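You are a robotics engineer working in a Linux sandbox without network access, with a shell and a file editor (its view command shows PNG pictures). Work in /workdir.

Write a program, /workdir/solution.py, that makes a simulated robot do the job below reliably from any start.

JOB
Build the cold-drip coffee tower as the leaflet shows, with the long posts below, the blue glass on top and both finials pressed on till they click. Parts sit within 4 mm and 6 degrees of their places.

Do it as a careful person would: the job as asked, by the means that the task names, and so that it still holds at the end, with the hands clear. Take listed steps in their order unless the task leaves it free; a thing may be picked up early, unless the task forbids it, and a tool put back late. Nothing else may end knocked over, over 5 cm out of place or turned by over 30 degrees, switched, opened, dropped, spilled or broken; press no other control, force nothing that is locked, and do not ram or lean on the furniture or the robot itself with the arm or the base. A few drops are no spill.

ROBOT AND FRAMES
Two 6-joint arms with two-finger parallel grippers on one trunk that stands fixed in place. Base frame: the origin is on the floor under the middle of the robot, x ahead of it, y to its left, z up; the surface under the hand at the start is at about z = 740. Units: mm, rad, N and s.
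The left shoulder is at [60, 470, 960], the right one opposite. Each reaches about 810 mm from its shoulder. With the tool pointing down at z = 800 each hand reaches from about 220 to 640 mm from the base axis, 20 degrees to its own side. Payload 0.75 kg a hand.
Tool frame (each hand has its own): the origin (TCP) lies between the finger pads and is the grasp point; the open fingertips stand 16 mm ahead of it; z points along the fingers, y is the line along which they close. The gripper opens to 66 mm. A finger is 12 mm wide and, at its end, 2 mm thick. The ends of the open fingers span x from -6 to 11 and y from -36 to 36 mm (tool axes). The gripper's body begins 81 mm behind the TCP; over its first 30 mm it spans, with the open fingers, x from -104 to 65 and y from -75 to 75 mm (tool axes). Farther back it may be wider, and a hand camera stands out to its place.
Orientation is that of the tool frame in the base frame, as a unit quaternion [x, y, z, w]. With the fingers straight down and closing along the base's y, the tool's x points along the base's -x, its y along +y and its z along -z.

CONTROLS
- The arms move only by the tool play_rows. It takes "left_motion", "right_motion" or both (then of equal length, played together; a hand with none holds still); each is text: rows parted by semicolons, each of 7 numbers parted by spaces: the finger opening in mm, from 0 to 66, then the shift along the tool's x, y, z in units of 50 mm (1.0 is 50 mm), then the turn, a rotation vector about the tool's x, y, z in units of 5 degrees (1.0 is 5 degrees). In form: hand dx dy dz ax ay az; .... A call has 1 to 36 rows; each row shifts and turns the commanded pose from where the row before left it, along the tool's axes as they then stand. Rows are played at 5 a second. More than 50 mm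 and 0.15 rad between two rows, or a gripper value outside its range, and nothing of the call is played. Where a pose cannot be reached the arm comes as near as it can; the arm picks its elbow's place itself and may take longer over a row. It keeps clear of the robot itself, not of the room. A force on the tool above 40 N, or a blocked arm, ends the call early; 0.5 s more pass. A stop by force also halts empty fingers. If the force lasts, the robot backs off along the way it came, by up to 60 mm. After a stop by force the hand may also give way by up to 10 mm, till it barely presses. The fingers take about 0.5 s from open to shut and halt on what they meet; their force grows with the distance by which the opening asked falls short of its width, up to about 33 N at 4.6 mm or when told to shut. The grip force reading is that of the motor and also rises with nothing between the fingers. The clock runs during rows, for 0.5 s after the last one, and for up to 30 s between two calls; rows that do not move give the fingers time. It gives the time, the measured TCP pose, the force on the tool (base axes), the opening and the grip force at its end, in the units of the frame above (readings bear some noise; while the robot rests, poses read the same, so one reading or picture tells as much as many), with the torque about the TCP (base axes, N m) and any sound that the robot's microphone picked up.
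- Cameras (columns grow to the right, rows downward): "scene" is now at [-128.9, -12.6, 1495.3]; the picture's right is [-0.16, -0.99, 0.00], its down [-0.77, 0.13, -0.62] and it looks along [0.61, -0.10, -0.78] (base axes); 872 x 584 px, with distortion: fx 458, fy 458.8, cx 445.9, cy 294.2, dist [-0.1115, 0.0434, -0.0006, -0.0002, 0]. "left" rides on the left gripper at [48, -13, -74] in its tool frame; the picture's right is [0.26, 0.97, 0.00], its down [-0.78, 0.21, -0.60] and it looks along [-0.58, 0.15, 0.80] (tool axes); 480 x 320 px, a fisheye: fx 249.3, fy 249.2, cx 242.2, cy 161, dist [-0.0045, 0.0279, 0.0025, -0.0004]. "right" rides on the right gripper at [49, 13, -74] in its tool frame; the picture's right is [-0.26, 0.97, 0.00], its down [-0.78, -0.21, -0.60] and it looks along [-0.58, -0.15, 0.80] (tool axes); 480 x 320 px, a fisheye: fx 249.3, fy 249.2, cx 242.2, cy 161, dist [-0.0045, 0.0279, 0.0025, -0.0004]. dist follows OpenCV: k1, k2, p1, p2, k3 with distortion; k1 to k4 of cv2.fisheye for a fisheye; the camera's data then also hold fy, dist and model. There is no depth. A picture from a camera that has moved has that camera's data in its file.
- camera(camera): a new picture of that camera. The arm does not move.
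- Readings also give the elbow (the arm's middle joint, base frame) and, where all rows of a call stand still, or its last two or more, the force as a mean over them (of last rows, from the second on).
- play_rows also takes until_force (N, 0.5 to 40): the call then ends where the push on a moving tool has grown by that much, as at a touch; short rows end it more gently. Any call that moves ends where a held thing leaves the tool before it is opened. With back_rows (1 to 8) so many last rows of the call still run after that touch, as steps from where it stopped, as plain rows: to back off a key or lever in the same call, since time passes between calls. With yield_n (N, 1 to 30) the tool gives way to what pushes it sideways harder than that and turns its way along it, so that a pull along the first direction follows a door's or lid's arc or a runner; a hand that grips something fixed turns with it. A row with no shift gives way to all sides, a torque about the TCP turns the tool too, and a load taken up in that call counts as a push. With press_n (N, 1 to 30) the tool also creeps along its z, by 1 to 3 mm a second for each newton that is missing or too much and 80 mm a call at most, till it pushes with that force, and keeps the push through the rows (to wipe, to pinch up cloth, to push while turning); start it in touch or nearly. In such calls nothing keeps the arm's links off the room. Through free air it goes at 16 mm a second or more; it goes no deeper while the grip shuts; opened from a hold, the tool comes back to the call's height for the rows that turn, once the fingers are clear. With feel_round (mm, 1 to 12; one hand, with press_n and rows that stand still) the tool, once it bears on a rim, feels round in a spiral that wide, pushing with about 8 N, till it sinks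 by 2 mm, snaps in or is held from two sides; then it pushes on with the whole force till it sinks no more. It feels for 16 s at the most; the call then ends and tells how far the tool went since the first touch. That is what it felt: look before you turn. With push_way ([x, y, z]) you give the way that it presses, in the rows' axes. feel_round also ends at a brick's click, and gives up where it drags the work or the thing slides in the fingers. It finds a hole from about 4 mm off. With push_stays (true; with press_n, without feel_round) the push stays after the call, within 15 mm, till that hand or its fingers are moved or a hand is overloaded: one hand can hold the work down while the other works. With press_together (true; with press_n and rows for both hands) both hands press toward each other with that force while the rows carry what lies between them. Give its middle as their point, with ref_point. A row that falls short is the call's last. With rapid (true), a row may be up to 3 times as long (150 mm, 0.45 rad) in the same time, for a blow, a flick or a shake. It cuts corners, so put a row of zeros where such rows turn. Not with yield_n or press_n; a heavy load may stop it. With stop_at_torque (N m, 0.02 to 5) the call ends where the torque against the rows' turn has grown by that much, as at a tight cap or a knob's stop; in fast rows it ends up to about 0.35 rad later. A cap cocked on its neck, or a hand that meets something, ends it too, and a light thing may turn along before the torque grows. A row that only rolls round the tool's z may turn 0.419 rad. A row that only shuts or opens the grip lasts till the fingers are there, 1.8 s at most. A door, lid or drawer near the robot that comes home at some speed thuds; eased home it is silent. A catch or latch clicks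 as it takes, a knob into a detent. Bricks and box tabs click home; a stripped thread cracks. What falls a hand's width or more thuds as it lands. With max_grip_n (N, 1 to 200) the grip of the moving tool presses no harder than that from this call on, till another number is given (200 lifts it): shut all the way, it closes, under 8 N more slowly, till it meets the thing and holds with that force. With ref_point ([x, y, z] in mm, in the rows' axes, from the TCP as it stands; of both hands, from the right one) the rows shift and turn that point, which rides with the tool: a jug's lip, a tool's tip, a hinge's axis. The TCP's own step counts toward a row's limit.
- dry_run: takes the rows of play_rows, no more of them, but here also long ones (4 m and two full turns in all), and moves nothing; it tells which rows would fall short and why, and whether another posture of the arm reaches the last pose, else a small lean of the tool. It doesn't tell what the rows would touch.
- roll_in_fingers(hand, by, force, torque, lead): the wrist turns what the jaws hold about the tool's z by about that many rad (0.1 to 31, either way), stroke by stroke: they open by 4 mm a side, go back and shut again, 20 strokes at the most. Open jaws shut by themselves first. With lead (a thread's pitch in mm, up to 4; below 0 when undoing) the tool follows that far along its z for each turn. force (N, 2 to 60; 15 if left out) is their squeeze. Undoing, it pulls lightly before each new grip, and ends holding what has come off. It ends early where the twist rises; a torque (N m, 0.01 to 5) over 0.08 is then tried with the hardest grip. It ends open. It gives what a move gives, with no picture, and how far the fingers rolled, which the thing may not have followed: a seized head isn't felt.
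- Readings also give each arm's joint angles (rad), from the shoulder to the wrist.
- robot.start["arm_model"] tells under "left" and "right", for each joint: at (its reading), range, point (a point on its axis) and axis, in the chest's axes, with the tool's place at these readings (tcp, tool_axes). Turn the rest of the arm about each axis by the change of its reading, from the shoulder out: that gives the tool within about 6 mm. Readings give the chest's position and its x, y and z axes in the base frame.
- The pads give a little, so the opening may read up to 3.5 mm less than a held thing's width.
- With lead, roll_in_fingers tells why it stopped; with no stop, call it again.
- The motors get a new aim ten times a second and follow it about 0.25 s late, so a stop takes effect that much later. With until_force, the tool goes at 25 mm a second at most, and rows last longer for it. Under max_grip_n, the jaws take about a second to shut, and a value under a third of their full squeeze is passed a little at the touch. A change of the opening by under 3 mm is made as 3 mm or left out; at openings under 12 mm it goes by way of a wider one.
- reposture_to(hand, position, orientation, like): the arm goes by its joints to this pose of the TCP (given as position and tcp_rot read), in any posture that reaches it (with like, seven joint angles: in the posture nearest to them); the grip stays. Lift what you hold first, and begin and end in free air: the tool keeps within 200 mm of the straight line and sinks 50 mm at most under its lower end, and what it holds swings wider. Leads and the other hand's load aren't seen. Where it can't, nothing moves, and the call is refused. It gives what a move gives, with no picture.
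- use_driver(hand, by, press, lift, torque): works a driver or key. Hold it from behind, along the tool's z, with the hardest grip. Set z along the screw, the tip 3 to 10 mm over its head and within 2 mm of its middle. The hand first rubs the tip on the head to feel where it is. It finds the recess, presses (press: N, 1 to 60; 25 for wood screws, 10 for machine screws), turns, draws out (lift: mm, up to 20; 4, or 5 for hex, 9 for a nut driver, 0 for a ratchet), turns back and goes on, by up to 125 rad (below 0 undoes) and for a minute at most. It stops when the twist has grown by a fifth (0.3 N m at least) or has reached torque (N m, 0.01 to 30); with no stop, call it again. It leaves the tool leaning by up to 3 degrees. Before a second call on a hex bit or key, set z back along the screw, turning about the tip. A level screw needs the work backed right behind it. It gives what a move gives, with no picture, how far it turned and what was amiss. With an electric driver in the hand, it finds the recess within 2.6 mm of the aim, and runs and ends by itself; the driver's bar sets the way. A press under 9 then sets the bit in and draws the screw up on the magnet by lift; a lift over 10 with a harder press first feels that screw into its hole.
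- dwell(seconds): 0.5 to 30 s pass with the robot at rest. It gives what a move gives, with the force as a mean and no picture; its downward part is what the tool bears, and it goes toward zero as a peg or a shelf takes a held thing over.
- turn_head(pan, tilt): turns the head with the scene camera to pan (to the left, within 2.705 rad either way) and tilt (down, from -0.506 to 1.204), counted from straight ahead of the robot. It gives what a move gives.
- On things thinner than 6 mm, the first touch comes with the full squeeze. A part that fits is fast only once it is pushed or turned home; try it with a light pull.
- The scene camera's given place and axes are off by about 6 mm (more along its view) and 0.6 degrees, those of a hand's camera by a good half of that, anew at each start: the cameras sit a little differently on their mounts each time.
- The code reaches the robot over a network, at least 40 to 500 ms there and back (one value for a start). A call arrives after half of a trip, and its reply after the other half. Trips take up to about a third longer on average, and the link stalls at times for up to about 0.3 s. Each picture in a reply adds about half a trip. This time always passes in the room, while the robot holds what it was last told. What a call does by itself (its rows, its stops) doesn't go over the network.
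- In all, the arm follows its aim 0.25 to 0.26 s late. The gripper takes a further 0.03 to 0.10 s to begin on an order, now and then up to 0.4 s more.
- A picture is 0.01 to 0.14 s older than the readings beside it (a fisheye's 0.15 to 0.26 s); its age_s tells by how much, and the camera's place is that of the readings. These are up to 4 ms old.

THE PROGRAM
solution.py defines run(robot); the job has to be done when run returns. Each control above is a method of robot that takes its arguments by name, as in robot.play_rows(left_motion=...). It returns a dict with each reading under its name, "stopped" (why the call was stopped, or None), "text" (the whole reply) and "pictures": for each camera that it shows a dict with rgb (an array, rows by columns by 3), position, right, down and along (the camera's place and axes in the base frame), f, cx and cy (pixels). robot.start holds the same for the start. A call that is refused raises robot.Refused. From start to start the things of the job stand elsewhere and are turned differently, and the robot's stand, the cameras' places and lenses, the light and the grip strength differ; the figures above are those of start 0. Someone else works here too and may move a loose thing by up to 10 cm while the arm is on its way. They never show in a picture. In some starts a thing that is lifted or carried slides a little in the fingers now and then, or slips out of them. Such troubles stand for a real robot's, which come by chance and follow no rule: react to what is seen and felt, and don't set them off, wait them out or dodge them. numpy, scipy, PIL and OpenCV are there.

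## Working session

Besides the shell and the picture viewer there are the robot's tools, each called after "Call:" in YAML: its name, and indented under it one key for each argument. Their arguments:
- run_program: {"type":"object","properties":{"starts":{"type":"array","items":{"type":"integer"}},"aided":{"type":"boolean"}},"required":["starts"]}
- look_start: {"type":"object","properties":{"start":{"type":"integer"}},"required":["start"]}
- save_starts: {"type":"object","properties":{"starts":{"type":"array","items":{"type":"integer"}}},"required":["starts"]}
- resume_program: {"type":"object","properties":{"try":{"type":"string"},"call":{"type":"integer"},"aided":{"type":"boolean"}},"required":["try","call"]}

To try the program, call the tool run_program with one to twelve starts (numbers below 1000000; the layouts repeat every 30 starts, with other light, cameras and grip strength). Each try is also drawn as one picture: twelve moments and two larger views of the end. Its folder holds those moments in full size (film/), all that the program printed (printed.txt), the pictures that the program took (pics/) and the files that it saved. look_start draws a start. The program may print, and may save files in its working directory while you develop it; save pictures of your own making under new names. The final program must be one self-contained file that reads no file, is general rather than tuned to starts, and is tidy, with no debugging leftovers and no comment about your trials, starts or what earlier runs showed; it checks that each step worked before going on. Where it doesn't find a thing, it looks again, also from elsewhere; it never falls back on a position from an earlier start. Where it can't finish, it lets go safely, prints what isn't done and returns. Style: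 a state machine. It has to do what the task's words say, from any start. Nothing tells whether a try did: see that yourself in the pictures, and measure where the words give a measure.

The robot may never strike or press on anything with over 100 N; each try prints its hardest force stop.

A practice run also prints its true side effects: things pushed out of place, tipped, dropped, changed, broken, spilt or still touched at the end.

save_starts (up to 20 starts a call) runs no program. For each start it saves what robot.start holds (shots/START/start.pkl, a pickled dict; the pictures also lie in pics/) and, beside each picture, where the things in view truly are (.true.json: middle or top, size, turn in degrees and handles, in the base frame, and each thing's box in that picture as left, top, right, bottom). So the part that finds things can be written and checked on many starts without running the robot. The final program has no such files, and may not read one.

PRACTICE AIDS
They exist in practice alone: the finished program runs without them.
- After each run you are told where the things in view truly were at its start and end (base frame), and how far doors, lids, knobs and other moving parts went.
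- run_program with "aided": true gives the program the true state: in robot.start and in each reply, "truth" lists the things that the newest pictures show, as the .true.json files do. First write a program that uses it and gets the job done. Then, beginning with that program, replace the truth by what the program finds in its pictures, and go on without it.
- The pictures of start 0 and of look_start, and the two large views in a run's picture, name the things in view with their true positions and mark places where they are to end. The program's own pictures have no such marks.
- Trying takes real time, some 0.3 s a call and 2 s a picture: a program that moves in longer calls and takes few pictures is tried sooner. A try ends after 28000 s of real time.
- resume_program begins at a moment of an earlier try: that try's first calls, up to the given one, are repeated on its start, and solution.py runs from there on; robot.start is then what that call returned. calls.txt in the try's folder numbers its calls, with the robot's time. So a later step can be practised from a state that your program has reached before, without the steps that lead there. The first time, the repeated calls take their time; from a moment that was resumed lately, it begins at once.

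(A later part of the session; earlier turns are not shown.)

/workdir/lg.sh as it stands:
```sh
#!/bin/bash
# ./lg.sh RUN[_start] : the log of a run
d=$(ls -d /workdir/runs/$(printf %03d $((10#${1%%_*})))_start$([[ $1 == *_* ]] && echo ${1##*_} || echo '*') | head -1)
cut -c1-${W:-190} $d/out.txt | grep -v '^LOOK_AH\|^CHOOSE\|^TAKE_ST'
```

Call:
run_program:
  starts: [32,33,35,38,46,47,48,49,50,59,51,52]

```text
start 32: the program ran to its end; ended at 763 s after 367 calls; force stops 0; side effects: none; picture: runs/047_start32/film.png
truly, at the start (base frame, mm): iron tower base middle [450.0, -196.0, 759.0], turned -18.0 degrees; long post middle [532.0, 154.0, 817.0], turned -84.0 degrees; short post middle [543.0, 55.0, 797.0], turned -84.0 degrees; wooden bridge middle [263.0, 50.0, 746.0], turned -93.0 degrees; long post middle [538.0, 105.0, 817.0], turned -84.0 degrees; short post middle [549.0, 5.0, 797.0], turned -84.0 degrees; wooden bridge middle [428.0, 84.0, 746.0], turned -87.0 degrees; small carafe middle [240.0, -469.0, 778.0], turned 84.0 degrees; amber brewing glass middle [540.0, -321.0, 769.0], turned -90.0 degrees; stemmed filter middle [628.0, -129.0, 774.0], turned 171.0 degrees; blue water glass middle [494.0, -500.0, 780.0], turned -103.0 degrees; wooden lid middle [326.0, -345.0, 755.0], turned -66.0 degrees; brass finial middle [253.0, -258.0, 752.0], turned -6.0 degrees; brass finial middle [251.0, -172.0, 752.0], turned -61.0 degrees; peg board middle [541.0, 80.0, 752.0], turned -84.0 degrees
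truly, at the end (base frame, mm): iron tower base middle [450.0, -196.0, 759.0], turned -18.0 degrees; long post middle [515.0, -216.0, 827.0], turned -143.0 degrees; short post middle [515.0, -216.0, 924.0], turned -95.0 degrees; wooden bridge middle [451.0, -196.0, 871.0], turned 163.0 degrees; long post middle [385.0, -175.0, 827.0], turned -168.0 degrees; short post middle [385.0, -175.0, 924.0], turned -82.0 degrees; wooden bridge middle [450.0, -196.0, 954.0], turned 162.0 degrees; small carafe middle [450.0, -196.0, 798.0], turned 1.0 degrees; amber brewing glass middle [452.0, -196.0, 886.0], turned -71.0 degrees; stemmed filter middle [451.0, -195.0, 895.0], turned -177.0 degrees; blue water glass middle [451.0, -196.0, 980.0], turned -66.0 degrees; wooden lid middle [451.0, -196.0, 1028.0], turned -89.0 degrees; brass finial middle [515.0, -216.0, 973.0], turned -71.0 degrees; brass finial middle [385.0, -175.0, 973.0], turned -78.0 degrees; juice beaker middle [345.0, 705.0, 773.0], turned -90.0 degrees; auger middle [340.0, 795.0, 778.0], turned -90.0 degrees
the tower is built

start 33: the program ran to its end; ended at 657 s after 380 calls; force stops 0; side effects: none; picture: runs/047_start33/film.png
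truly, at the start (base frame, mm): iron tower base middle [464.0, -76.0, 759.0], turned -99.0 degrees; long post middle [652.0, 256.0, 817.0], turned -116.0 degrees; short post middle [609.0, 166.0, 797.0], turned -116.0 degrees; wooden bridge middle [305.0, -99.0, 746.0], turned -79.0 degrees; long post middle [630.0, 211.0, 817.0], turned -116.0 degrees; short post middle [587.0, 121.0, 797.0], turned -116.0 degrees; wooden bridge middle [390.0, 194.0, 746.0], turned -129.0 degrees; small carafe middle [414.0, -465.0, 778.0], turned -100.0 degrees; amber brewing glass middle [560.0, -432.0, 769.0], turned 72.0 degrees; stemmed filter middle [400.0, -223.0, 774.0], turned -1.0 degrees; blue water glass middle [599.0, -181.0, 780.0], turned -73.0 degrees; wooden lid middle [334.0, -370.0, 755.0], turned -122.0 degrees; brass finial middle [632.0, -114.0, 752.0], turned -93.0 degrees; brass finial middle [344.0, 49.0, 752.0], turned -169.0 degrees; juice beaker middle [395.0, 805.0, 773.0], turned -90.0 degrees; strainer cone middle [500.0, 845.0, 774.0], turned -90.0 degrees
truly, at the end (base frame, mm): iron tower base middle [464.0, -76.0, 759.0], turned -99.0 degrees; long post middle [454.0, -143.0, 827.0], turned -104.0 degrees; short post middle [454.0, -143.0, 924.0], turned -87.0 degrees; wooden bridge middle [465.0, -76.0, 871.0], turned -99.0 degrees; long post middle [475.0, -8.0, 827.0], turned -141.0 degrees; short post middle [475.0, -8.0, 924.0], turned -134.0 degrees; wooden bridge middle [465.0, -76.0, 954.0], turned -99.0 degrees; small carafe middle [464.0, -76.0, 798.0], turned -82.0 degrees; amber brewing glass middle [465.0, -77.0, 886.0], turned 111.0 degrees; stemmed filter middle [465.0, -77.0, 895.0], turned 3.0 degrees; blue water glass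 middle [466.0, -75.0, 980.0], turned -52.0 degrees; wooden lid middle [465.0, -76.0, 1028.0], turned 164.0 degrees; brass finial middle [454.0, -143.0, 973.0], turned -89.0 degrees; brass finial middle [475.0, -8.0, 973.0], turned 165.0 degrees; juice beaker middle [395.0, 805.0, 773.0], turned -90.0 degrees
trouble: the carafe is not where it was
the tower is built

start 35: the program ran to its end; ended at 679 s after 360 calls; force stops 0; side effects: none; picture: runs/047_start35/film.png
truly, at the start (base frame, mm): iron tower base middle [395.0, -21.0, 759.0], turned 38.0 degrees; long post middle [560.0, 210.0, 817.0], turned -73.0 degrees; short post middle [590.0, 115.0, 797.0], turned -73.0 degrees; wooden bridge middle [265.0, 199.0, 746.0], turned -77.0 degrees; long post middle [575.0, 162.0, 817.0], turned -73.0 degrees; short post middle [604.0, 67.0, 797.0], turned -73.0 degrees; wooden bridge middle [385.0, 245.0, 746.0], turned -99.0 degrees; small carafe middle [339.0, -453.0, 778.0], turned 122.0 degrees; amber brewing glass middle [409.0, -291.0, 769.0], turned -44.0 degrees; stemmed filter middle [299.0, -304.0, 774.0], turned 169.0 degrees; blue water glass middle [517.0, -177.0, 780.0], turned 174.0 degrees; wooden lid middle [236.0, -181.0, 755.0], turned -50.0 degrees; brass finial middle [235.0, 39.0, 752.0], turned 99.0 degrees; brass finial middle [569.0, -16.0, 752.0], turned 87.0 degrees; peg board middle [582.0, 139.0, 752.0], turned -73.0 degrees
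truly, at the end (base frame, mm): iron tower base middle [395.0, -21.0, 759.0], turned 38.0 degrees; long post middle [449.0, 21.0, 827.0], turned -92.0 degrees; short post middle [449.0, 21.0, 924.0], turned -88.0 degrees; wooden bridge middle [396.0, -22.0, 871.0], turned -142.0 degrees; long post middle [341.0, -63.0, 827.0], turned -105.0 degrees; short post middle [342.0, -64.0, 924.0], turned -100.0 degrees; wooden bridge middle [395.0, -20.0, 954.0], turned -141.0 degrees; small carafe middle [395.0, -22.0, 798.0], turned 167.0 degrees; amber brewing glass middle [396.0, -23.0, 886.0], turned -23.0 degrees; stemmed filter middle [396.0, -22.0, 895.0], turned -176.0 degrees; blue water glass middle [396.0, -19.0, 980.0], turned -164.0 degrees; wooden lid middle [396.0, -20.0, 1028.0], turned -101.0 degrees; brass finial middle [342.0, -64.0, 973.0], turned 24.0 degrees; brass finial middle [449.0, 21.0, 973.0], turned 83.0 degrees; juice beaker middle [345.0, 855.0, 773.0], turned -90.0 degrees
the tower is built

start 38: the program ran to its end; ended at 895 s after 448 calls; force stops 0; side effects: none; picture: runs/047_start38/film.png
truly, at the start (base frame, mm): iron tower base middle [421.0, -69.0, 759.0], turned -6.0 degrees; long post middle [483.0, 239.0, 817.0], turned -95.0 degrees; short post middle [475.0, 140.0, 797.0], turned -95.0 degrees; wooden bridge middle [283.0, 296.0, 746.0], turned -125.0 degrees; long post middle [479.0, 189.0, 817.0], turned -95.0 degrees; short post middle [471.0, 90.0, 797.0], turned -95.0 degrees; wooden bridge middle [603.0, 67.0, 746.0], turned 66.0 degrees; small carafe middle [379.0, -274.0, 778.0], turned -9.0 degrees; amber brewing glass middle [590.0, -155.0, 769.0], turned -89.0 degrees;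 stemmed filter middle [279.0, -152.0, 774.0], turned 96.0 degrees; blue water glass middle [578.0, -311.0, 780.0], turned -95.0 degrees; wooden lid middle [266.0, -347.0, 755.0], turned -24.0 degrees; brass finial middle [369.0, 123.0, 752.0], turned 21.0 degrees; brass finial middle [204.0, -191.0, 752.0], turned -51.0 degrees; peg board middle [477.0, 165.0, 752.0], turned -95.0 degrees
truly, at the end (base frame, mm): iron tower base middle [421.0, -69.0, 759.0], turned -6.0 degrees; long post middle [353.0, -62.0, 827.0], turned -119.0 degrees; short post middle [488.0, -77.0, 924.0], turned -119.0 degrees; wooden bridge middle [420.0, -69.0, 871.0], turned -6.0 degrees; long post middle [488.0, -76.0, 827.0], turned -42.0 degrees; short post middle [353.0, -62.0, 924.0], turned -109.0 degrees; wooden bridge middle [421.0, -69.0, 954.0], turned -6.0 degrees; small carafe middle [420.0, -70.0, 798.0], turned 1.0 degrees; amber brewing glass middle [421.0, -69.0, 886.0], turned -77.0 degrees; stemmed filter middle [423.0, -69.0, 895.0], turned 84.0 degrees; blue water glass middle [420.0, -69.0, 980.0], turned -65.0 degrees; wooden lid middle [421.0, -70.0, 1028.0], turned -90.0 degrees; brass finial middle [488.0, -77.0, 973.0], turned 10.0 degrees; brass finial middle [353.0, -62.0, 973.0], turned -169.0 degrees; juice beaker middle [345.0, 805.0, 773.0], turned -90.0 degrees
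trouble: the carafe is not where it was
trouble: no way to bring the finial to its seat
trouble: no way to bring the finial to its seat
trouble: no way to bring the finial to its seat
trouble: the finial is not where it was
the tower is built

start 46: the program ran to its end; ended at 746 s after 411 calls; force stops 0; side effects: none; picture: runs/047_start46/film.png
truly, at the start (base frame, mm): iron tower base middle [492.0, -4.0, 759.0], turned 52.0 degrees; long post middle [527.0, 291.0, 817.0], turned -59.0 degrees; short post middle [578.0, 205.0, 797.0], turned -59.0 degrees; wooden bridge middle [313.0, 176.0, 746.0], turned -72.0 degrees; long post middle [553.0, 248.0, 817.0], turned -59.0 degrees; short post middle [604.0, 162.0, 797.0], turned -59.0 degrees; wooden bridge middle [430.0, 210.0, 746.0], turned -90.0 degrees; small carafe middle [542.0, -288.0, 778.0], turned 177.0 degrees; amber brewing glass middle [537.0, -197.0, 769.0], turned -116.0 degrees; stemmed filter middle [317.0, -265.0, 774.0], turned -33.0 degrees; blue water glass middle [396.0, -428.0, 780.0], turned -129.0 degrees; wooden lid middle [437.0, -204.0, 755.0], turned 56.0 degrees; brass finial middle [324.0, -157.0, 752.0], turned -84.0 degrees; brass finial middle [340.0, -201.0, 752.0], turned -143.0 degrees; juice beaker middle [395.0, 855.0, 773.0], turned -90.0 degrees; auger middle [390.0, 945.0, 778.0], turned -90.0 degrees
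truly, at the end (base frame, mm): iron tower base middle [492.0, -4.0, 759.0], turned 52.0 degrees; long post middle [450.0, -58.0, 827.0], turned -111.0 degrees; short post middle [534.0, 50.0, 924.0], turned -79.0 degrees; wooden bridge middle [493.0, -4.0, 871.0], turned -128.0 degrees; long post middle [533.0, 50.0, 827.0], turned -79.0 degrees; short post middle [450.0, -57.0, 924.0], turned -98.0 degrees; wooden bridge middle [492.0, -3.0, 954.0], turned -128.0 degrees; small carafe middle [492.0, -4.0, 798.0], turned -154.0 degrees; amber brewing glass middle [494.0, -4.0, 886.0], turned -83.0 degrees; stemmed filter middle [494.0, -3.0, 895.0], turned 49.0 degrees; blue water glass middle [492.0, -3.0, 980.0], turned -98.0 degrees; wooden lid middle [493.0, -4.0, 1028.0], turned 68.0 degrees; brass finial middle [534.0, 50.0, 973.0], turned -68.0 degrees; brass finial middle [450.0, -57.0, 973.0], turned -150.0 degrees; juice beaker middle [395.0, 855.0, 773.0], turned -90.0 degrees
trouble: the right arm stopped: stopped in row 5 (right hand): the held thing left the tool; the commanded pose is now the measured one
trouble: the right arm stopped: stopped in row 5 (right hand): the held thing left the tool; the commanded pose is now the measured one
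trouble: the lid is not where it was
the tower is built

start 47: the program ran to its end; ended at 640 s after 361 calls; force stops 0; side effects: none; picture: runs/047_start47/film.png
truly, at the start (base frame, mm): iron tower base middle [508.0, 51.0, 759.0], turned 33.0 degrees; long post middle [467.0, 343.0, 817.0], turned -88.0 degrees; short post middle [471.0, 243.0, 797.0], turned -88.0 degrees; wooden bridge middle [265.0, 229.0, 746.0], turned -86.0 degrees; long post middle [469.0, 293.0, 817.0], turned -88.0 degrees; short post middle [473.0, 193.0, 797.0], turned -88.0 degrees; wooden bridge middle [373.0, 315.0, 746.0], turned -97.0 degrees; small carafe middle [465.0, -156.0, 778.0], turned -92.0 degrees; amber brewing glass middle [438.0, -326.0, 769.0], turned -139.0 degrees; stemmed filter middle [344.0, -277.0, 774.0], turned 132.0 degrees; blue water glass middle [566.0, -242.0, 780.0], turned -21.0 degrees; wooden lid middle [246.0, 91.0, 755.0], turned -91.0 degrees; brass finial middle [335.0, 67.0, 752.0], turned -11.0 degrees; brass finial middle [337.0, -52.0, 752.0], turned 47.0 degrees; peg board middle [470.0, 268.0, 752.0], turned -88.0 degrees
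truly, at the end (base frame, mm): iron tower base middle [508.0, 51.0, 759.0], turned 33.0 degrees; long post middle [565.0, 87.0, 827.0], turned -98.0 degrees; short post middle [566.0, 88.0, 924.0], turned -75.0 degrees; wooden bridge middle [508.0, 52.0, 954.0], turned 33.0 degrees; long post middle [451.0, 14.0, 827.0], turned -112.0 degrees; short post middle [451.0, 15.0, 924.0], turned -105.0 degrees; wooden bridge middle [509.0, 51.0, 871.0], turned -147.0 degrees; small carafe middle [509.0, 50.0, 798.0], turned 13.0 degrees; amber brewing glass middle [510.0, 50.0, 886.0], turned -112.0 degrees; stemmed filter middle [510.0, 52.0, 895.0], turned 135.0 degrees; blue water glass middle [508.0, 52.0, 980.0], turned 6.0 degrees; wooden lid middle [508.0, 52.0, 1028.0], turned 31.0 degrees; brass finial middle [451.0, 15.0, 973.0], turned -28.0 degrees; brass finial middle [566.0, 88.0, 973.0], turned 68.0 degrees; peg board middle [470.0, 268.0, 752.0], turned -87.0 degrees
trouble: the filter is not where it was
the tower is built

start 48: the program ran to its end; ended at 830 s after 378 calls; force stops 0; side effects: none; picture: runs/047_start48/film.png
truly, at the start (base frame, mm): iron tower base middle [485.0, 35.0, 759.0], turned -76.0 degrees; long post middle [518.0, 354.0, 817.0], turned -58.0 degrees; short post middle [571.0, 269.0, 797.0], turned -58.0 degrees; wooden bridge middle [238.0, 236.0, 746.0], turned -93.0 degrees; long post middle [544.0, 311.0, 817.0], turned -58.0 degrees; short post middle [597.0, 226.0, 797.0], turned -58.0 degrees; wooden bridge middle [401.0, 305.0, 746.0], turned 92.0 degrees; small carafe middle [436.0, -174.0, 778.0], turned -53.0 degrees; amber brewing glass middle [230.0, -104.0, 769.0], turned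 -159.0 degrees; stemmed filter middle [294.0, -230.0, 774.0], turned 38.0 degrees; blue water glass middle [557.0, -234.0, 780.0], turned 0.0 degrees; wooden lid middle [357.0, -83.0, 755.0], turned -4.0 degrees; brass finial middle [240.0, 79.0, 752.0], turned 89.0 degrees; brass finial middle [292.0, -18.0, 752.0], turned -15.0 degrees; peg board middle [558.0, 290.0, 752.0], turned -58.0 degrees; coffee tower leaflet middle [726.0, -234.0, 873.0], turned -97.0 degrees
truly, at the end (base frame, mm): iron tower base middle [485.0, 35.0, 759.0], turned -76.0 degrees; long post middle [469.0, 101.0, 827.0], turned -83.0 degrees; short post middle [469.0, 101.0, 924.0], turned -77.0 degrees; wooden bridge middle [484.0, 35.0, 954.0], turned -77.0 degrees; long post middle [501.0, -32.0, 827.0], turned -88.0 degrees; short post middle [501.0, -32.0, 924.0], turned -57.0 degrees; wooden bridge middle [486.0, 34.0, 871.0], turned 104.0 degrees; small carafe middle [486.0, 35.0, 798.0], turned -141.0 degrees; amber brewing glass middle [486.0, 34.0, 886.0], turned -67.0 degrees; stemmed filter middle [486.0, 35.0, 895.0], turned 34.0 degrees; blue water glass middle [485.0, 35.0, 980.0], turned 31.0 degrees; wooden lid middle [485.0, 35.0, 1028.0], turned 9.0 degrees; brass finial middle [501.0, -32.0, 973.0], turned 14.0 degrees; brass finial middle [469.0, 101.0, 973.0], turned 10.0 degrees
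trouble: the carafe is not where it was
the tower is built

start 49: the program ran to its end; ended at 695 s after 361 calls; force stops 0; side effects: none; picture: runs/047_start49/film.png
truly, at the start (base frame, mm): iron tower base middle [521.0, 15.0, 759.0], turned 172.0 degrees; long post middle [532.0, 325.0, 817.0], turned -94.0 degrees; short post middle [526.0, 226.0, 797.0], turned -94.0 degrees; wooden bridge middle [319.0, 366.0, 746.0], turned -77.0 degrees; long post middle [529.0, 276.0, 817.0], turned -94.0 degrees; short post middle [522.0, 176.0, 797.0], turned -94.0 degrees; wooden bridge middle [430.0, 260.0, 746.0], turned -90.0 degrees; small carafe middle [531.0, -200.0, 778.0], turned 6.0 degrees; amber brewing glass middle [315.0, -69.0, 769.0], turned 42.0 degrees; stemmed filter middle [471.0, -97.0, 774.0], turned -97.0 degrees; blue water glass middle [491.0, -295.0, 780.0], turned 47.0 degrees; wooden lid middle [372.0, -167.0, 755.0], turned -33.0 degrees; brass finial middle [366.0, 92.0, 752.0], turned 42.0 degrees; brass finial middle [603.0, 222.0, 752.0], turned -11.0 degrees; peg board middle [527.0, 251.0, 752.0], turned -94.0 degrees
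truly, at the end (base frame, mm): iron tower base middle [521.0, 15.0, 759.0], turned 172.0 degrees; long post middle [454.0, 24.0, 827.0], turned -128.0 degrees; short post middle [589.0, 5.0, 924.0], turned -127.0 degrees; wooden bridge middle [521.0, 15.0, 954.0], turned 172.0 degrees; long post middle [589.0, 5.0, 827.0], turned 148.0 degrees; short post middle [453.0, 24.0, 924.0], turned -103.0 degrees; wooden bridge middle [521.0, 14.0, 871.0], turned -8.0 degrees; small carafe middle [521.0, 15.0, 798.0], turned 77.0 degrees; amber brewing glass middle [521.0, 15.0, 886.0], turned 64.0 degrees; stemmed filter middle [521.0, 14.0, 895.0], turned -38.0 degrees; blue water glass middle [522.0, 15.0, 980.0], turned 69.0 degrees; wooden lid middle [521.0, 14.0, 1028.0], turned -34.0 degrees; brass finial middle [589.0, 5.0, 973.0], turned 53.0 degrees; brass finial middle [453.0, 24.0, 973.0], turned -25.0 degrees
the tower is built

start 50: the program ran to its end; ended at 702 s after 410 calls; force stops 0; side effects: none; picture: runs/047_start50/film.png
truly, at the start (base frame, mm): iron tower base middle [520.0, -73.0, 759.0], turned 4.0 degrees; long post middle [492.0, 180.0, 817.0], turned -70.0 degrees; short post middle [527.0, 86.0, 797.0], turned -70.0 degrees; wooden bridge middle [248.0, 11.0, 746.0], turned -84.0 degrees; long post middle [510.0, 133.0, 817.0], turned -70.0 degrees; short post middle [544.0, 40.0, 797.0], turned -70.0 degrees; wooden bridge middle [392.0, 146.0, 746.0], turned -82.0 degrees; small carafe middle [345.0, -353.0, 778.0], turned 38.0 degrees; amber brewing glass middle [623.0, -211.0, 769.0], turned -28.0 degrees; stemmed filter middle [425.0, -295.0, 774.0], turned 166.0 degrees; blue water glass middle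 [501.0, -399.0, 780.0], turned -161.0 degrees; wooden lid middle [374.0, -516.0, 755.0], turned 153.0 degrees; brass finial middle [462.0, -188.0, 752.0], turned 24.0 degrees; brass finial middle [312.0, -204.0, 752.0], turned 14.0 degrees; juice beaker middle [345.0, 755.0, 773.0], turned -90.0 degrees; strainer cone middle [450.0, 795.0, 774.0], turned -90.0 degrees
truly, at the end (base frame, mm): iron tower base middle [520.0, -73.0, 759.0], turned 4.0 degrees; long post middle [588.0, -68.0, 827.0], turned -88.0 degrees; short post middle [588.0, -67.0, 924.0], turned -62.0 degrees; wooden bridge middle [520.0, -73.0, 871.0], turned -176.0 degrees; long post middle [453.0, -78.0, 827.0], turned -91.0 degrees; short post middle [453.0, -77.0, 924.0], turned -91.0 degrees; wooden bridge middle [521.0, -73.0, 954.0], turned -176.0 degrees; small carafe middle [521.0, -72.0, 798.0], turned 37.0 degrees; amber brewing glass middle [521.0, -74.0, 886.0], turned -12.0 degrees; stemmed filter middle [520.0, -74.0, 895.0], turned 159.0 degrees; blue water glass middle [522.0, -73.0, 980.0], turned -127.0 degrees; wooden lid middle [522.0, -73.0, 1028.0], turned -148.0 degrees; brass finial middle [588.0, -67.0, 973.0], turned 30.0 degrees; brass finial middle [453.0, -77.0, 973.0], turned 6.0 degrees; juice beaker middle [345.0, 755.0, 773.0], turned -90.0 degrees; strainer cone middle [450.0, 795.0, 774.0], turned -90.0 degrees
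the tower is built

start 59: the program ran to its end; ended at 674 s after 365 calls; force stops 0; side effects: none; picture: runs/047_start59/film.png
truly, at the start (base frame, mm): iron tower base middle [424.0, -117.0, 759.0], turned -80.0 degrees; long post middle [524.0, 234.0, 817.0], turned -108.0 degrees; short post middle [493.0, 139.0, 797.0], turned -108.0 degrees; wooden bridge middle [280.0, 210.0, 746.0], turned -91.0 degrees; long post middle [509.0, 187.0, 817.0], turned -108.0 degrees; short post middle [477.0, 92.0, 797.0], turned -108.0 degrees; wooden bridge middle [379.0, 190.0, 746.0], turned -93.0 degrees; small carafe middle [255.0, -334.0, 778.0], turned -106.0 degrees; amber brewing glass middle [559.0, -199.0, 769.0], turned 0.0 degrees; stemmed filter middle [304.0, 59.0, 774.0], turned -87.0 degrees; blue water glass middle [460.0, -435.0, 780.0], turned 60.0 degrees; wooden lid middle [276.0, -133.0, 755.0], turned -157.0 degrees; brass finial middle [567.0, -85.0, 752.0], turned -44.0 degrees; brass finial middle [569.0, -262.0, 752.0], turned -136.0 degrees; peg board middle [501.0, 163.0, 752.0], turned -108.0 degrees
truly, at the end (base frame, mm): iron tower base middle [424.0, -117.0, 759.0], turned -80.0 degrees; long post middle [436.0, -184.0, 827.0], turned -129.0 degrees; short post middle [413.0, -49.0, 924.0], turned -123.0 degrees; wooden bridge middle [423.0, -118.0, 871.0], turned -80.0 degrees; long post middle [413.0, -50.0, 827.0], turned -129.0 degrees; short post middle [436.0, -184.0, 924.0], turned -103.0 degrees; wooden bridge middle [424.0, -117.0, 954.0], turned -81.0 degrees; small carafe middle [424.0, -116.0, 798.0], turned -66.0 degrees; amber brewing glass middle [423.0, -118.0, 886.0], turned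 -20.0 degrees; stemmed filter middle [422.0, -118.0, 895.0], turned -117.0 degrees; blue water glass middle [424.0, -117.0, 980.0], turned 99.0 degrees; wooden lid middle [424.0, -118.0, 1028.0], turned -165.0 degrees; brass finial middle [436.0, -184.0, 973.0], turned -95.0 degrees; brass finial middle [413.0, -49.0, 973.0], turned -114.0 degrees; juice beaker middle [345.0, 805.0, 773.0], turned -90.0 degrees
trouble: the blue glass is not where it was
the tower is built

start 51: the program ran to its end; ended at 745 s after 365 calls; force stops 0; side effects: none; picture: runs/047_start51/film.png
truly, at the start (base frame, mm): iron tower base middle [557.0, -35.0, 759.0], turned 4.0 degrees; long post middle [512.0, 257.0, 817.0], turned -81.0 degrees; short post middle [527.0, 158.0, 797.0], turned -81.0 degrees; wooden bridge middle [308.0, 206.0, 746.0], turned -97.0 degrees; long post middle [520.0, 208.0, 817.0], turned -81.0 degrees; short post middle [535.0, 109.0, 797.0], turned -81.0 degrees; wooden bridge middle [415.0, 190.0, 746.0], turned -93.0 degrees; small carafe middle [515.0, -217.0, 778.0], turned -77.0 degrees; amber brewing glass middle [371.0, -195.0, 769.0], turned -124.0 degrees; stemmed filter middle [293.0, -135.0, 774.0], turned -75.0 degrees; blue water glass middle [522.0, -372.0, 780.0], turned 180.0 degrees; wooden lid middle [338.0, 41.0, 755.0], turned -14.0 degrees; brass finial middle [617.0, 72.0, 752.0], turned -74.0 degrees; brass finial middle [343.0, -104.0, 752.0], turned 96.0 degrees; juice beaker middle [395.0, 855.0, 773.0], turned -90.0 degrees; auger middle [390.0, 945.0, 778.0], turned -90.0 degrees
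truly, at the end (base frame, mm): iron tower base middle [557.0, -35.0, 759.0], turned 4.0 degrees; long post middle [625.0, -31.0, 827.0], turned -93.0 degrees; short post middle [626.0, -31.0, 924.0], turned -96.0 degrees; wooden bridge middle [558.0, -35.0, 871.0], turned -176.0 degrees; long post middle [489.0, -39.0, 827.0], turned -105.0 degrees; short post middle [490.0, -39.0, 924.0], turned -117.0 degrees; wooden bridge middle [559.0, -34.0, 954.0], turned -176.0 degrees; small carafe middle [558.0, -35.0, 798.0], turned -86.0 degrees; amber brewing glass middle [558.0, -34.0, 886.0], turned -126.0 degrees; stemmed filter middle [558.0, -35.0, 895.0], turned -90.0 degrees; blue water glass middle [559.0, -34.0, 980.0], turned -152.0 degrees; wooden lid middle [559.0, -35.0, 1028.0], turned -35.0 degrees; brass finial middle [490.0, -39.0, 973.0], turned -95.0 degrees; brass finial middle [626.0, -31.0, 973.0], turned 82.0 degrees
the tower is built

start 52: the program ran to its end; ended at 651 s after 371 calls; force stops 0; side effects: none; picture: runs/047_start52/film.png
truly, at the start (base frame, mm): iron tower base middle [383.0, -144.0, 759.0], turned 1.0 degrees; long post middle [517.0, 204.0, 817.0], turned -88.0 degrees; short post middle [520.0, 104.0, 797.0], turned -88.0 degrees; wooden bridge middle [312.0, 151.0, 746.0], turned -95.0 degrees; long post middle [518.0, 154.0, 817.0], turned -88.0 degrees; short post middle [522.0, 54.0, 797.0], turned -88.0 degrees; wooden bridge middle [417.0, 81.0, 746.0], turned -86.0 degrees; small carafe middle [481.0, -353.0, 778.0], turned 119.0 degrees; amber brewing glass middle [330.0, -426.0, 769.0], turned 169.0 degrees; stemmed filter middle [540.0, -126.0, 774.0], turned -159.0 degrees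; blue water glass middle [619.0, -380.0, 780.0], turned -129.0 degrees; wooden lid middle [298.0, -255.0, 755.0], turned 74.0 degrees; brass finial middle [588.0, 42.0, 752.0], turned -119.0 degrees; brass finial middle [648.0, -138.0, 752.0], turned 30.0 degrees; peg board middle [519.0, 129.0, 752.0], turned -88.0 degrees
truly, at the end (base frame, mm): iron tower base middle [383.0, -144.0, 759.0], turned 1.0 degrees; long post middle [315.0, -145.0, 827.0], turned -119.0 degrees; short post middle [451.0, -143.0, 924.0], turned -126.0 degrees; wooden bridge middle [384.0, -144.0, 871.0], turned -179.0 degrees; long post middle [451.0, -143.0, 827.0], turned -41.0 degrees; short post middle [315.0, -145.0, 924.0], turned -89.0 degrees; wooden bridge middle [383.0, -144.0, 954.0], turned -179.0 degrees; small carafe middle [384.0, -144.0, 798.0], turned 148.0 degrees; amber brewing glass middle [383.0, -143.0, 886.0], turned -154.0 degrees; stemmed filter middle [383.0, -143.0, 895.0], turned -111.0 degrees; blue water glass middle [383.0, -143.0, 980.0], turned -93.0 degrees; wooden lid middle [383.0, -144.0, 1028.0], turned 98.0 degrees; brass finial middle [451.0, -143.0, 973.0], turned 174.0 degrees; brass finial middle [315.0, -145.0, 973.0], turned 49.0 degrees; juice beaker middle [395.0, 755.0, 773.0], turned -90.0 degrees; auger middle [390.0, 845.0, 778.0], turned -90.0 degrees
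the tower is built
```

```bash
cd /workdir; W=200 ./lg.sh 47_38 | grep -n '^##\|^APPROACH\|find' | head -50; echo; W=200 ./lg.sh 47_46 | grep -n '^##\|^APPROACH\|find' | tail -22
```

```text
22:      find finial scene fallen True was False 0 -> 0 False cpu 1.7
27:      find finial right fallen True was False 0 -> 0 False cpu 3.1
30:      find finial scene fallen True was False 0 -> 0 False cpu 2.0
37:      find finial right fallen True was False 0 -> 86 (array([772.9, 511.9, 749.4]), 87) cpu 2.6
39:      find finial scene fallen False was [773.  511.9 749.4] 0 -> 0 False cpu 0.1
43:      find finial left fallen True was [773.  511.9 749.4] 0 -> 0 False cpu 0.3
45:      find finial scene fallen True was False 0 -> 0 False cpu 2.0
49:      find finial left fallen True was False 0 -> 0 False cpu 0.3
51:      find finial scene fallen True was False 0 -> 0 False cpu 2.1
55:      find finial left fallen True was False 0 -> 0 False cpu 0.4
57:      find finial scene fallen True was False 0 -> 0 False cpu 2.0
61:      find finial left fallen True was False 0 -> 100 (array([362.9, 138.2, 752.4]), 87) cpu 0.3
63:      find finial scene fallen True was [363.  138.  752.4] 0 -> 0 False cpu 1.9
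68:      find finial left fallen True was [363.1 138.1 752.4] 27 -> 27 False cpu 3.1
70:      find short post scene fallen False was [470.3 139.  749.7] 50 -> 50 False cpu 0.3
71:      find finial scene fallen True was [363.1 138.1 752.4] 0 -> 66 (array([450.2,  85.8, 774. ]), 180) cpu 1.7
75:      find finial left fallen True was [465.1  88.7 773.6] 60 -> 60 False cpu 2.3
77:      find finial scene fallen True was [465.1  88.7 773.6] 100 -> 100 False cpu 0.0
81:      find finial right fallen True was [465.3  88.7 773.7] 95 -> 95 False cpu 0.0
83:APPROACH [0] call 47 t 124 real 460 carafe right pitch 10 w 60 side 0 stop None at [ 372.7 -274.3  740. ]
86:## trouble: the carafe is not where it was
93:      find carafe right fallen True was [ 372.7 -274.2  740. ] 0 -> 91 (array([ 315.1, -271.9,  740. ]), 0) cpu 4.2
96:APPROACH [0] call 54 t 144 real 545 carafe right pitch 10 w 60 side 0 stop None at [ 314.9 -271.4  740. ]
125:APPROACH [1] call 77 t 195 real 702 long post left pitch 20 w 19 side 1 stop None at [477.9 239.4 749.7]
156:APPROACH [2] call 102 t 242 real 854 long post left pitch 40 w 19 side -1 stop None at [473.9 189.3 749.7]
190:APPROACH [3] call 130 t 294 real 1020 bridge left pitch 30 w 28 side 0 stop None at [277.6 295.8 740. ]
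221:APPROACH [4] call 155 t 345 real 1159 amber glass right pitch 30 w 55 side 0 stop None at [ 584.9 -154.5  740. ]
252:APPROACH [5] call 180 t 390 real 1313 filter right pitch 10 w 13 side 0 stop None at [ 274.5 -152.   740. ]
283:APPROACH [6] call 205 t 436 real 1464 short post left pitch 55 w 19 side -1 stop None at [469.6 139.8 749.8]
314:APPROACH [7] call 230 t 479 real 1608 short post left pitch 30 w 19 side 1 stop None at [465.6  89.9 749.8]
345:      find finial scene fallen False was [465.2  89.6 773.4] 0 -> 0 False cpu 0.1
349:      find finial left fallen True was [465.2  89.6 773.4] 0 -> 0 False cpu 0.5
353:      find finial scene fallen True was False 0 -> 0 False cpu 1.3
357:      find finial left fallen True was False 0 -> 0 False cpu 2.5
360:      find finial scene fallen True was False 0 -> 0 False cpu 1.2
364:      find finial left fallen True was False 0 -> 0 False cpu 0.6
366:      find finial scene fallen True was False 0 -> 0 False cpu 0.9
370:      find finial left fallen True was False 0 -> 74 (array([483.4, -71. , 786.5]), 179) cpu 1.7
372:APPROACH [8] call 270 t 562 real 1875 bridge left pitch 30 w 12 side 0 stop [320.  50. 740.] at [597.7  67.1 740. ]
390:APPROACH [8] call 286 t 593 real 1952 bridge right pitch 0 w 28 side 0 stop None at [319.7  50.5 740. ]
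423:APPROACH [9] call 313 t 641 real 2118 finial right pitch 30 w 21 side -1 stop None at [364.5 122.4 740. ]
459:## trouble: no way to bring the finial to its seat
463:## trouble: no way to bring the finial to its seat
466:## trouble: no way to bring the finial to its seat
469:APPROACH [10] call 346 t 705 real 2387 finial right pitch 130 w 21 side 1 stop [ 546.  -440.4  749.7] at [483.7 -71.3 786.6]
472:      find finial right fallen True was [483.7 -71.3 786.6] 20 -> 100 (array([ 197.6, -191.1,  740. ]), 0) cpu 0.1
473:## trouble: the finial is not where it was
479:APPROACH [10] call 353 t 733 real 2425 finial right pitch 30 w 21 side 1 stop None at [ 199.  -190.8  740. ]
532:APPROACH [11] call 399 t 815 real 2733 blue glass right pitch 20 w 58 side 0 stop None at [ 573.2 -311.   740. ]
563:APPROACH [12] call 424 t 851 real 2840 lid right pitch 20 w 17 side 0 stop None at [ 261.3 -346.3  740. ]

140:APPROACH [3] call 110 t 220 real 772 bridge right pitch 15 w 28 side 0 stop None at [282.4 122.6 740. ]
171:APPROACH [4] call 135 t 267 real 918 amber glass right pitch 30 w 55 side 0 stop None at [ 541.1 -205.8  740. ]
202:APPROACH [5] call 160 t 308 real 1032 filter right pitch 30 w 13 side 0 stop None at [ 320.3 -271.9  740. ]
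233:APPROACH [6] call 185 t 351 real 1170 short post left pitch 30 w 19 side 1 stop None at [585.1 198.2 749.7]
264:APPROACH [7] call 210 t 394 real 1335 short post left pitch 40 w 19 side -1 stop None at [610.3 154.7 749.8]
298:APPROACH [8] call 235 t 436 real 1488 bridge left pitch 0 w 28 side 0 stop [270.  60. 740.] at [436.7 202.2 740. ]
316:APPROACH [8] call 251 t 465 real 1552 bridge right pitch 15 w 28 side 0 stop None at [270.6  59.  740. ]
348:APPROACH [9] call 277 t 510 real 1692 finial left pitch 40 w 21 side 1 stop None at [ 328.  -164.5  740. ]
383:APPROACH [10] call 304 t 556 real 1863 finial right pitch 40 w 21 side -1 stop None at [ 343.7 -208.2  740. ]
422:APPROACH [11] call 335 t 601 real 2064 blue glass right pitch 40 w 58 side 0 stop None at [ 398.8 -435.7  740. ]
454:APPROACH [12] call 361 t 639 real 2176 lid right pitch 45 w 17 side 0 stop None at [ 441.1 -211.4  740. ]
467:## trouble: the right arm stopped: stopped in row 5 (right hand): the held thing left the tool; the commanded pose is now the measured one
471:      find lid right fallen True was False 0 -> 0 False cpu 7.6
474:      find lid scene fallen True was False 0 -> 92 (array([ 452.4, -199.6,  770.2]), 180) cpu 1.9
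478:      find lid right fallen True was [ 460.2 -202.7  761.7] 100 -> 100 False cpu 0.0
480:APPROACH [12] call 379 t 678 real 2279 lid right pitch 140 w 59 side 0 stop [ 568.4 -465.2  767.9] at [ 460.3 -202.5  761. ]
484:      find lid right fallen True was [ 461.2 -202.5  759.7] 81 -> 99 (array([ 471.7, -206.6,  758.9]), 138) cpu 0.6
485:## trouble: the lid is not where it was
490:      find lid scene fallen False was [ 474.1 -207.2  759.6] 51 -> 91 (array([ 462. , -202.9,  740. ]), 0) cpu 0.1
494:      find lid right fallen True was [ 462.1 -203.   740. ] 92 -> 92 False cpu 0.0
496:APPROACH [12] call 387 t 705 real 2326 lid right pitch 50 w 17 side 0 stop None at [ 462.1 -203.   740. ]
527:## the tower is built
```

```bash
cd /workdir; W=150 ./lg.sh 47_38 | sed -n 1,50p; python3 ov.py 47_38 3 0.5 n6 n9 n11 n13 n19 n21 2>&1 | tail -3; cat ov.py
```

```text
SURVEY [0] call 0 t 0 real 0 
   2 5s mv L to [ 230.  520. 1020.] err [0.7 1.  1.1] dq [-19   0  -4  14  -1 -19] F [5 1 2] w 66.0 g 0
   3 9s mv R to [ 230. -520. 1020.] err [ 2.4  3.2 -0.1] dq [ 3  5 -2 16 -3  0] F [3 0 2] w 66.0 g 0
   5 21s mv L to [355. 238. 967.] err [ 0.7 -0.6  2. ] dq [ 0 -4 -2  0 -1  1] F [-5  5  0] w 66.0 g 0
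   6 look L  | mean 98 of 12 
   7 24s mv L to [227. 234. 885.] err [ 1.2 -2.6  0.7] dq [ 2  3 -7  0 -2  0] F [ 3 -6 -1] w 66.0 g 0
   8 look L  | mean 97 of 12 
   9 27s mv L to [356.  -1. 904.] err [ 0.5 -0.7 -1.7] dq [ 2  4 -2 -8 -3  6] F [-6  8 -1] w 66.0 g 0
   10 look L  | mean 94 of 12 caraf:52
   11 33s mv L to [ 230.  520. 1020.] err [ 0.8  0.1 -1.6] dq [-3  5  2  4 -5 -7] F [4 0 2] w 66.0 g 0
   12 36s mv R to [ 355. -239.  967.] err [-0.3  1.3  8.3] dq [  2 -14 -11   3  12   5] F [-4 -3  0] w 66.0 g 0
   13 look R  | mean 98 of 7 
   14 39s mv R to [ 228. -235.  885.] err [-0.6  0.   2.8] dq [  2 -12   3   0   0   5] F [ 4  5 -1] w 66.0 g 0
   15 look R  | mean 97 of 14 
   16 43s mv R to [ 344. -195.  862.] err [-1.3 -1.2 -1.9] dq [ -2   1   9  25  -5 -24] F [0 0 3] w 66.0 g 0
   17 look R  | mean 96 of 13 
   18 48s mv R to [ 230. -520. 1020.] err [-0.7 -0.7 -0.3] dq [-11  -2   2   5  -1  -5] F [ 1 -1 -2] w 66.0 g 0
   left offsets [-5.8 -0.7  2.3 26.1 -0.7 15.3] pad [ 2.5 -0.   6. ]
   right offsets [ -2.1  -3.9   7.4  14.  -11.6 -29.6] pad [2.5 0.3 6. ]
   [('base', [416.0, -71.0]), ('board', [472.0, 163.0]), ('long ', [478.0, 238.0]), ('long ', [474.0, 188.0]), ('short', [470.0, 138.0]), ('short', [4
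   19 look S  | mean 97 of 18 
      find finial scene fallen True was False 0 -> 0 False cpu 1.7
COMB [0] call 19 t 48 real 145 
   20 55s mv R to [391. -94. 894.] err [-2.7  0.  -2.1] dq [ 4 -2 12 -1 -7  1] F [-5 -6  0] w 66.0 g 0
   21 look R  | mean 97 of 10 
      seek finial 39 -> 54 moved [1.9 1.3 1.2] turned 11.5
      find finial right fallen True was False 0 -> 0 False cpu 3.1
   22 62s mv R to [ 230. -520. 1020.] err [-1.3 -1.3 -0.2] dq [-14  -3   2   5   1 -11] F [5 0 2] w 66.0 g 0
   23 look S  | mean 96 of 18 
      find finial scene fallen True was False 0 -> 0 False cpu 2.0
COMB [0] call 23 t 62 real 196 
   24 70s mv R to [ 388. -170.  894.] err [-1.9  1.   0.4] dq [ 4 -3  3  1 -1  4] F [-5 -4  0] w 66.0 g 0
   25 look R  | mean 98 of 7 
      seek finial 52 -> 70 moved [0.1 0.2 0.8] turned 1.8
      seek finial 61 -> 86 moved [ 1.2 -0.7 -0. ] turned 0.2
      seek finial 37 -> 56 moved [ 0.9 -1.8 -1.8] turned 0.6
      find finial right fallen True was False 0 -> 86 (array([772.9, 511.9, 749.4]), 87) cpu 2.6
   26 look S  | mean 89 of 18 finia:0
      find finial scene fallen False was [773.  511.9 749.4] 0 -> 0 False cpu 0.1
COMB [0] call 26 t 70 real 234 
   27 78s mv L to [662. 494. 878.] err [-0.8 -2.1  2. ] dq [ 4 -5  1 -1  5  1] F [-10  -1   0] w 66.0 g 0
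   28 look L  | mean 66 of 3 finia:0
      find finial left fallen True was [773.  511.9 749.4] 0 -> 0 False cpu 0.3
   29 look S  | mean 96 of 15 
      find finial scene fallen True was False 0 -> 0 False cpu 2.0
COMB [0] call 29 t 78 real 262 
   30 85s mv L to [569. 399. 894.] err [-1.5 -0.6  1.3] dq [ 2 -4  4 -2  3 -1] F [12 -1 -1] w 66.0 g 0
   31 look L  | mean 98 of 3 
      find finial left fallen True was False 0 -> 0 False cpu 0.3
   32 look S  | mean 96 of 17 
    else: im=cv2.imread(d+'/ov/%03d.jpg'%int(n))
                                         ~~~^^^
ValueError: invalid literal for int() with base 10: 'n6'
import sys,glob,cv2,numpy as np
# ov.py run cols scale n1 n2 ...   (rN = raw picture)
d=sorted(glob.glob('/workdir/runs/%03d_start%s'%(int(sys.argv[1].split('_')[0]),(sys.argv[1].split('_')+['*'])[1])))[0];cols=int(sys.argv[2]);sc=float(sys.argv[3]);ims=[]
for n in sys.argv[4:]:
    if n[0]=='r':
        f=[f for f in sorted(glob.glob(d+'/pics/*.png')) if '/000_' not in f][::-1][[int(f[-7:-4]) for f in sorted(glob.glob(d+'/dump/v*.pkl'))][::-1].index(int(n[1:]))];im=cv2.imread(f)
        if 'scene' not in f: im=cv2.resize((255*(im[::-1,::-1]/255.)**.8).astype(np.uint8),None,fx=2,fy=2,interpolation=cv2.INTER_CUBIC)
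    elif n[0]=='f': im=cv2.imread(sorted(glob.glob(d+'/film/*'))[int(n[1:])])
    else: im=cv2.imread(d+'/ov/%03d.jpg'%int(n))
    ims.append(cv2.resize(im,(int(960*sc),int(640*sc)),interpolation=cv2.INTER_AREA))
while len(ims)%cols: ims.append(ims[0]*0)
cv2.imwrite('/workdir/pics/a.png',np.vstack([np.hstack(ims[i:i+cols]) for i in range(0,len(ims),cols)]))
```

```bash
cd /workdir; python3 ov.py 47_38 2 0.7 19 21 25 r15
```

```text
(no output)
```

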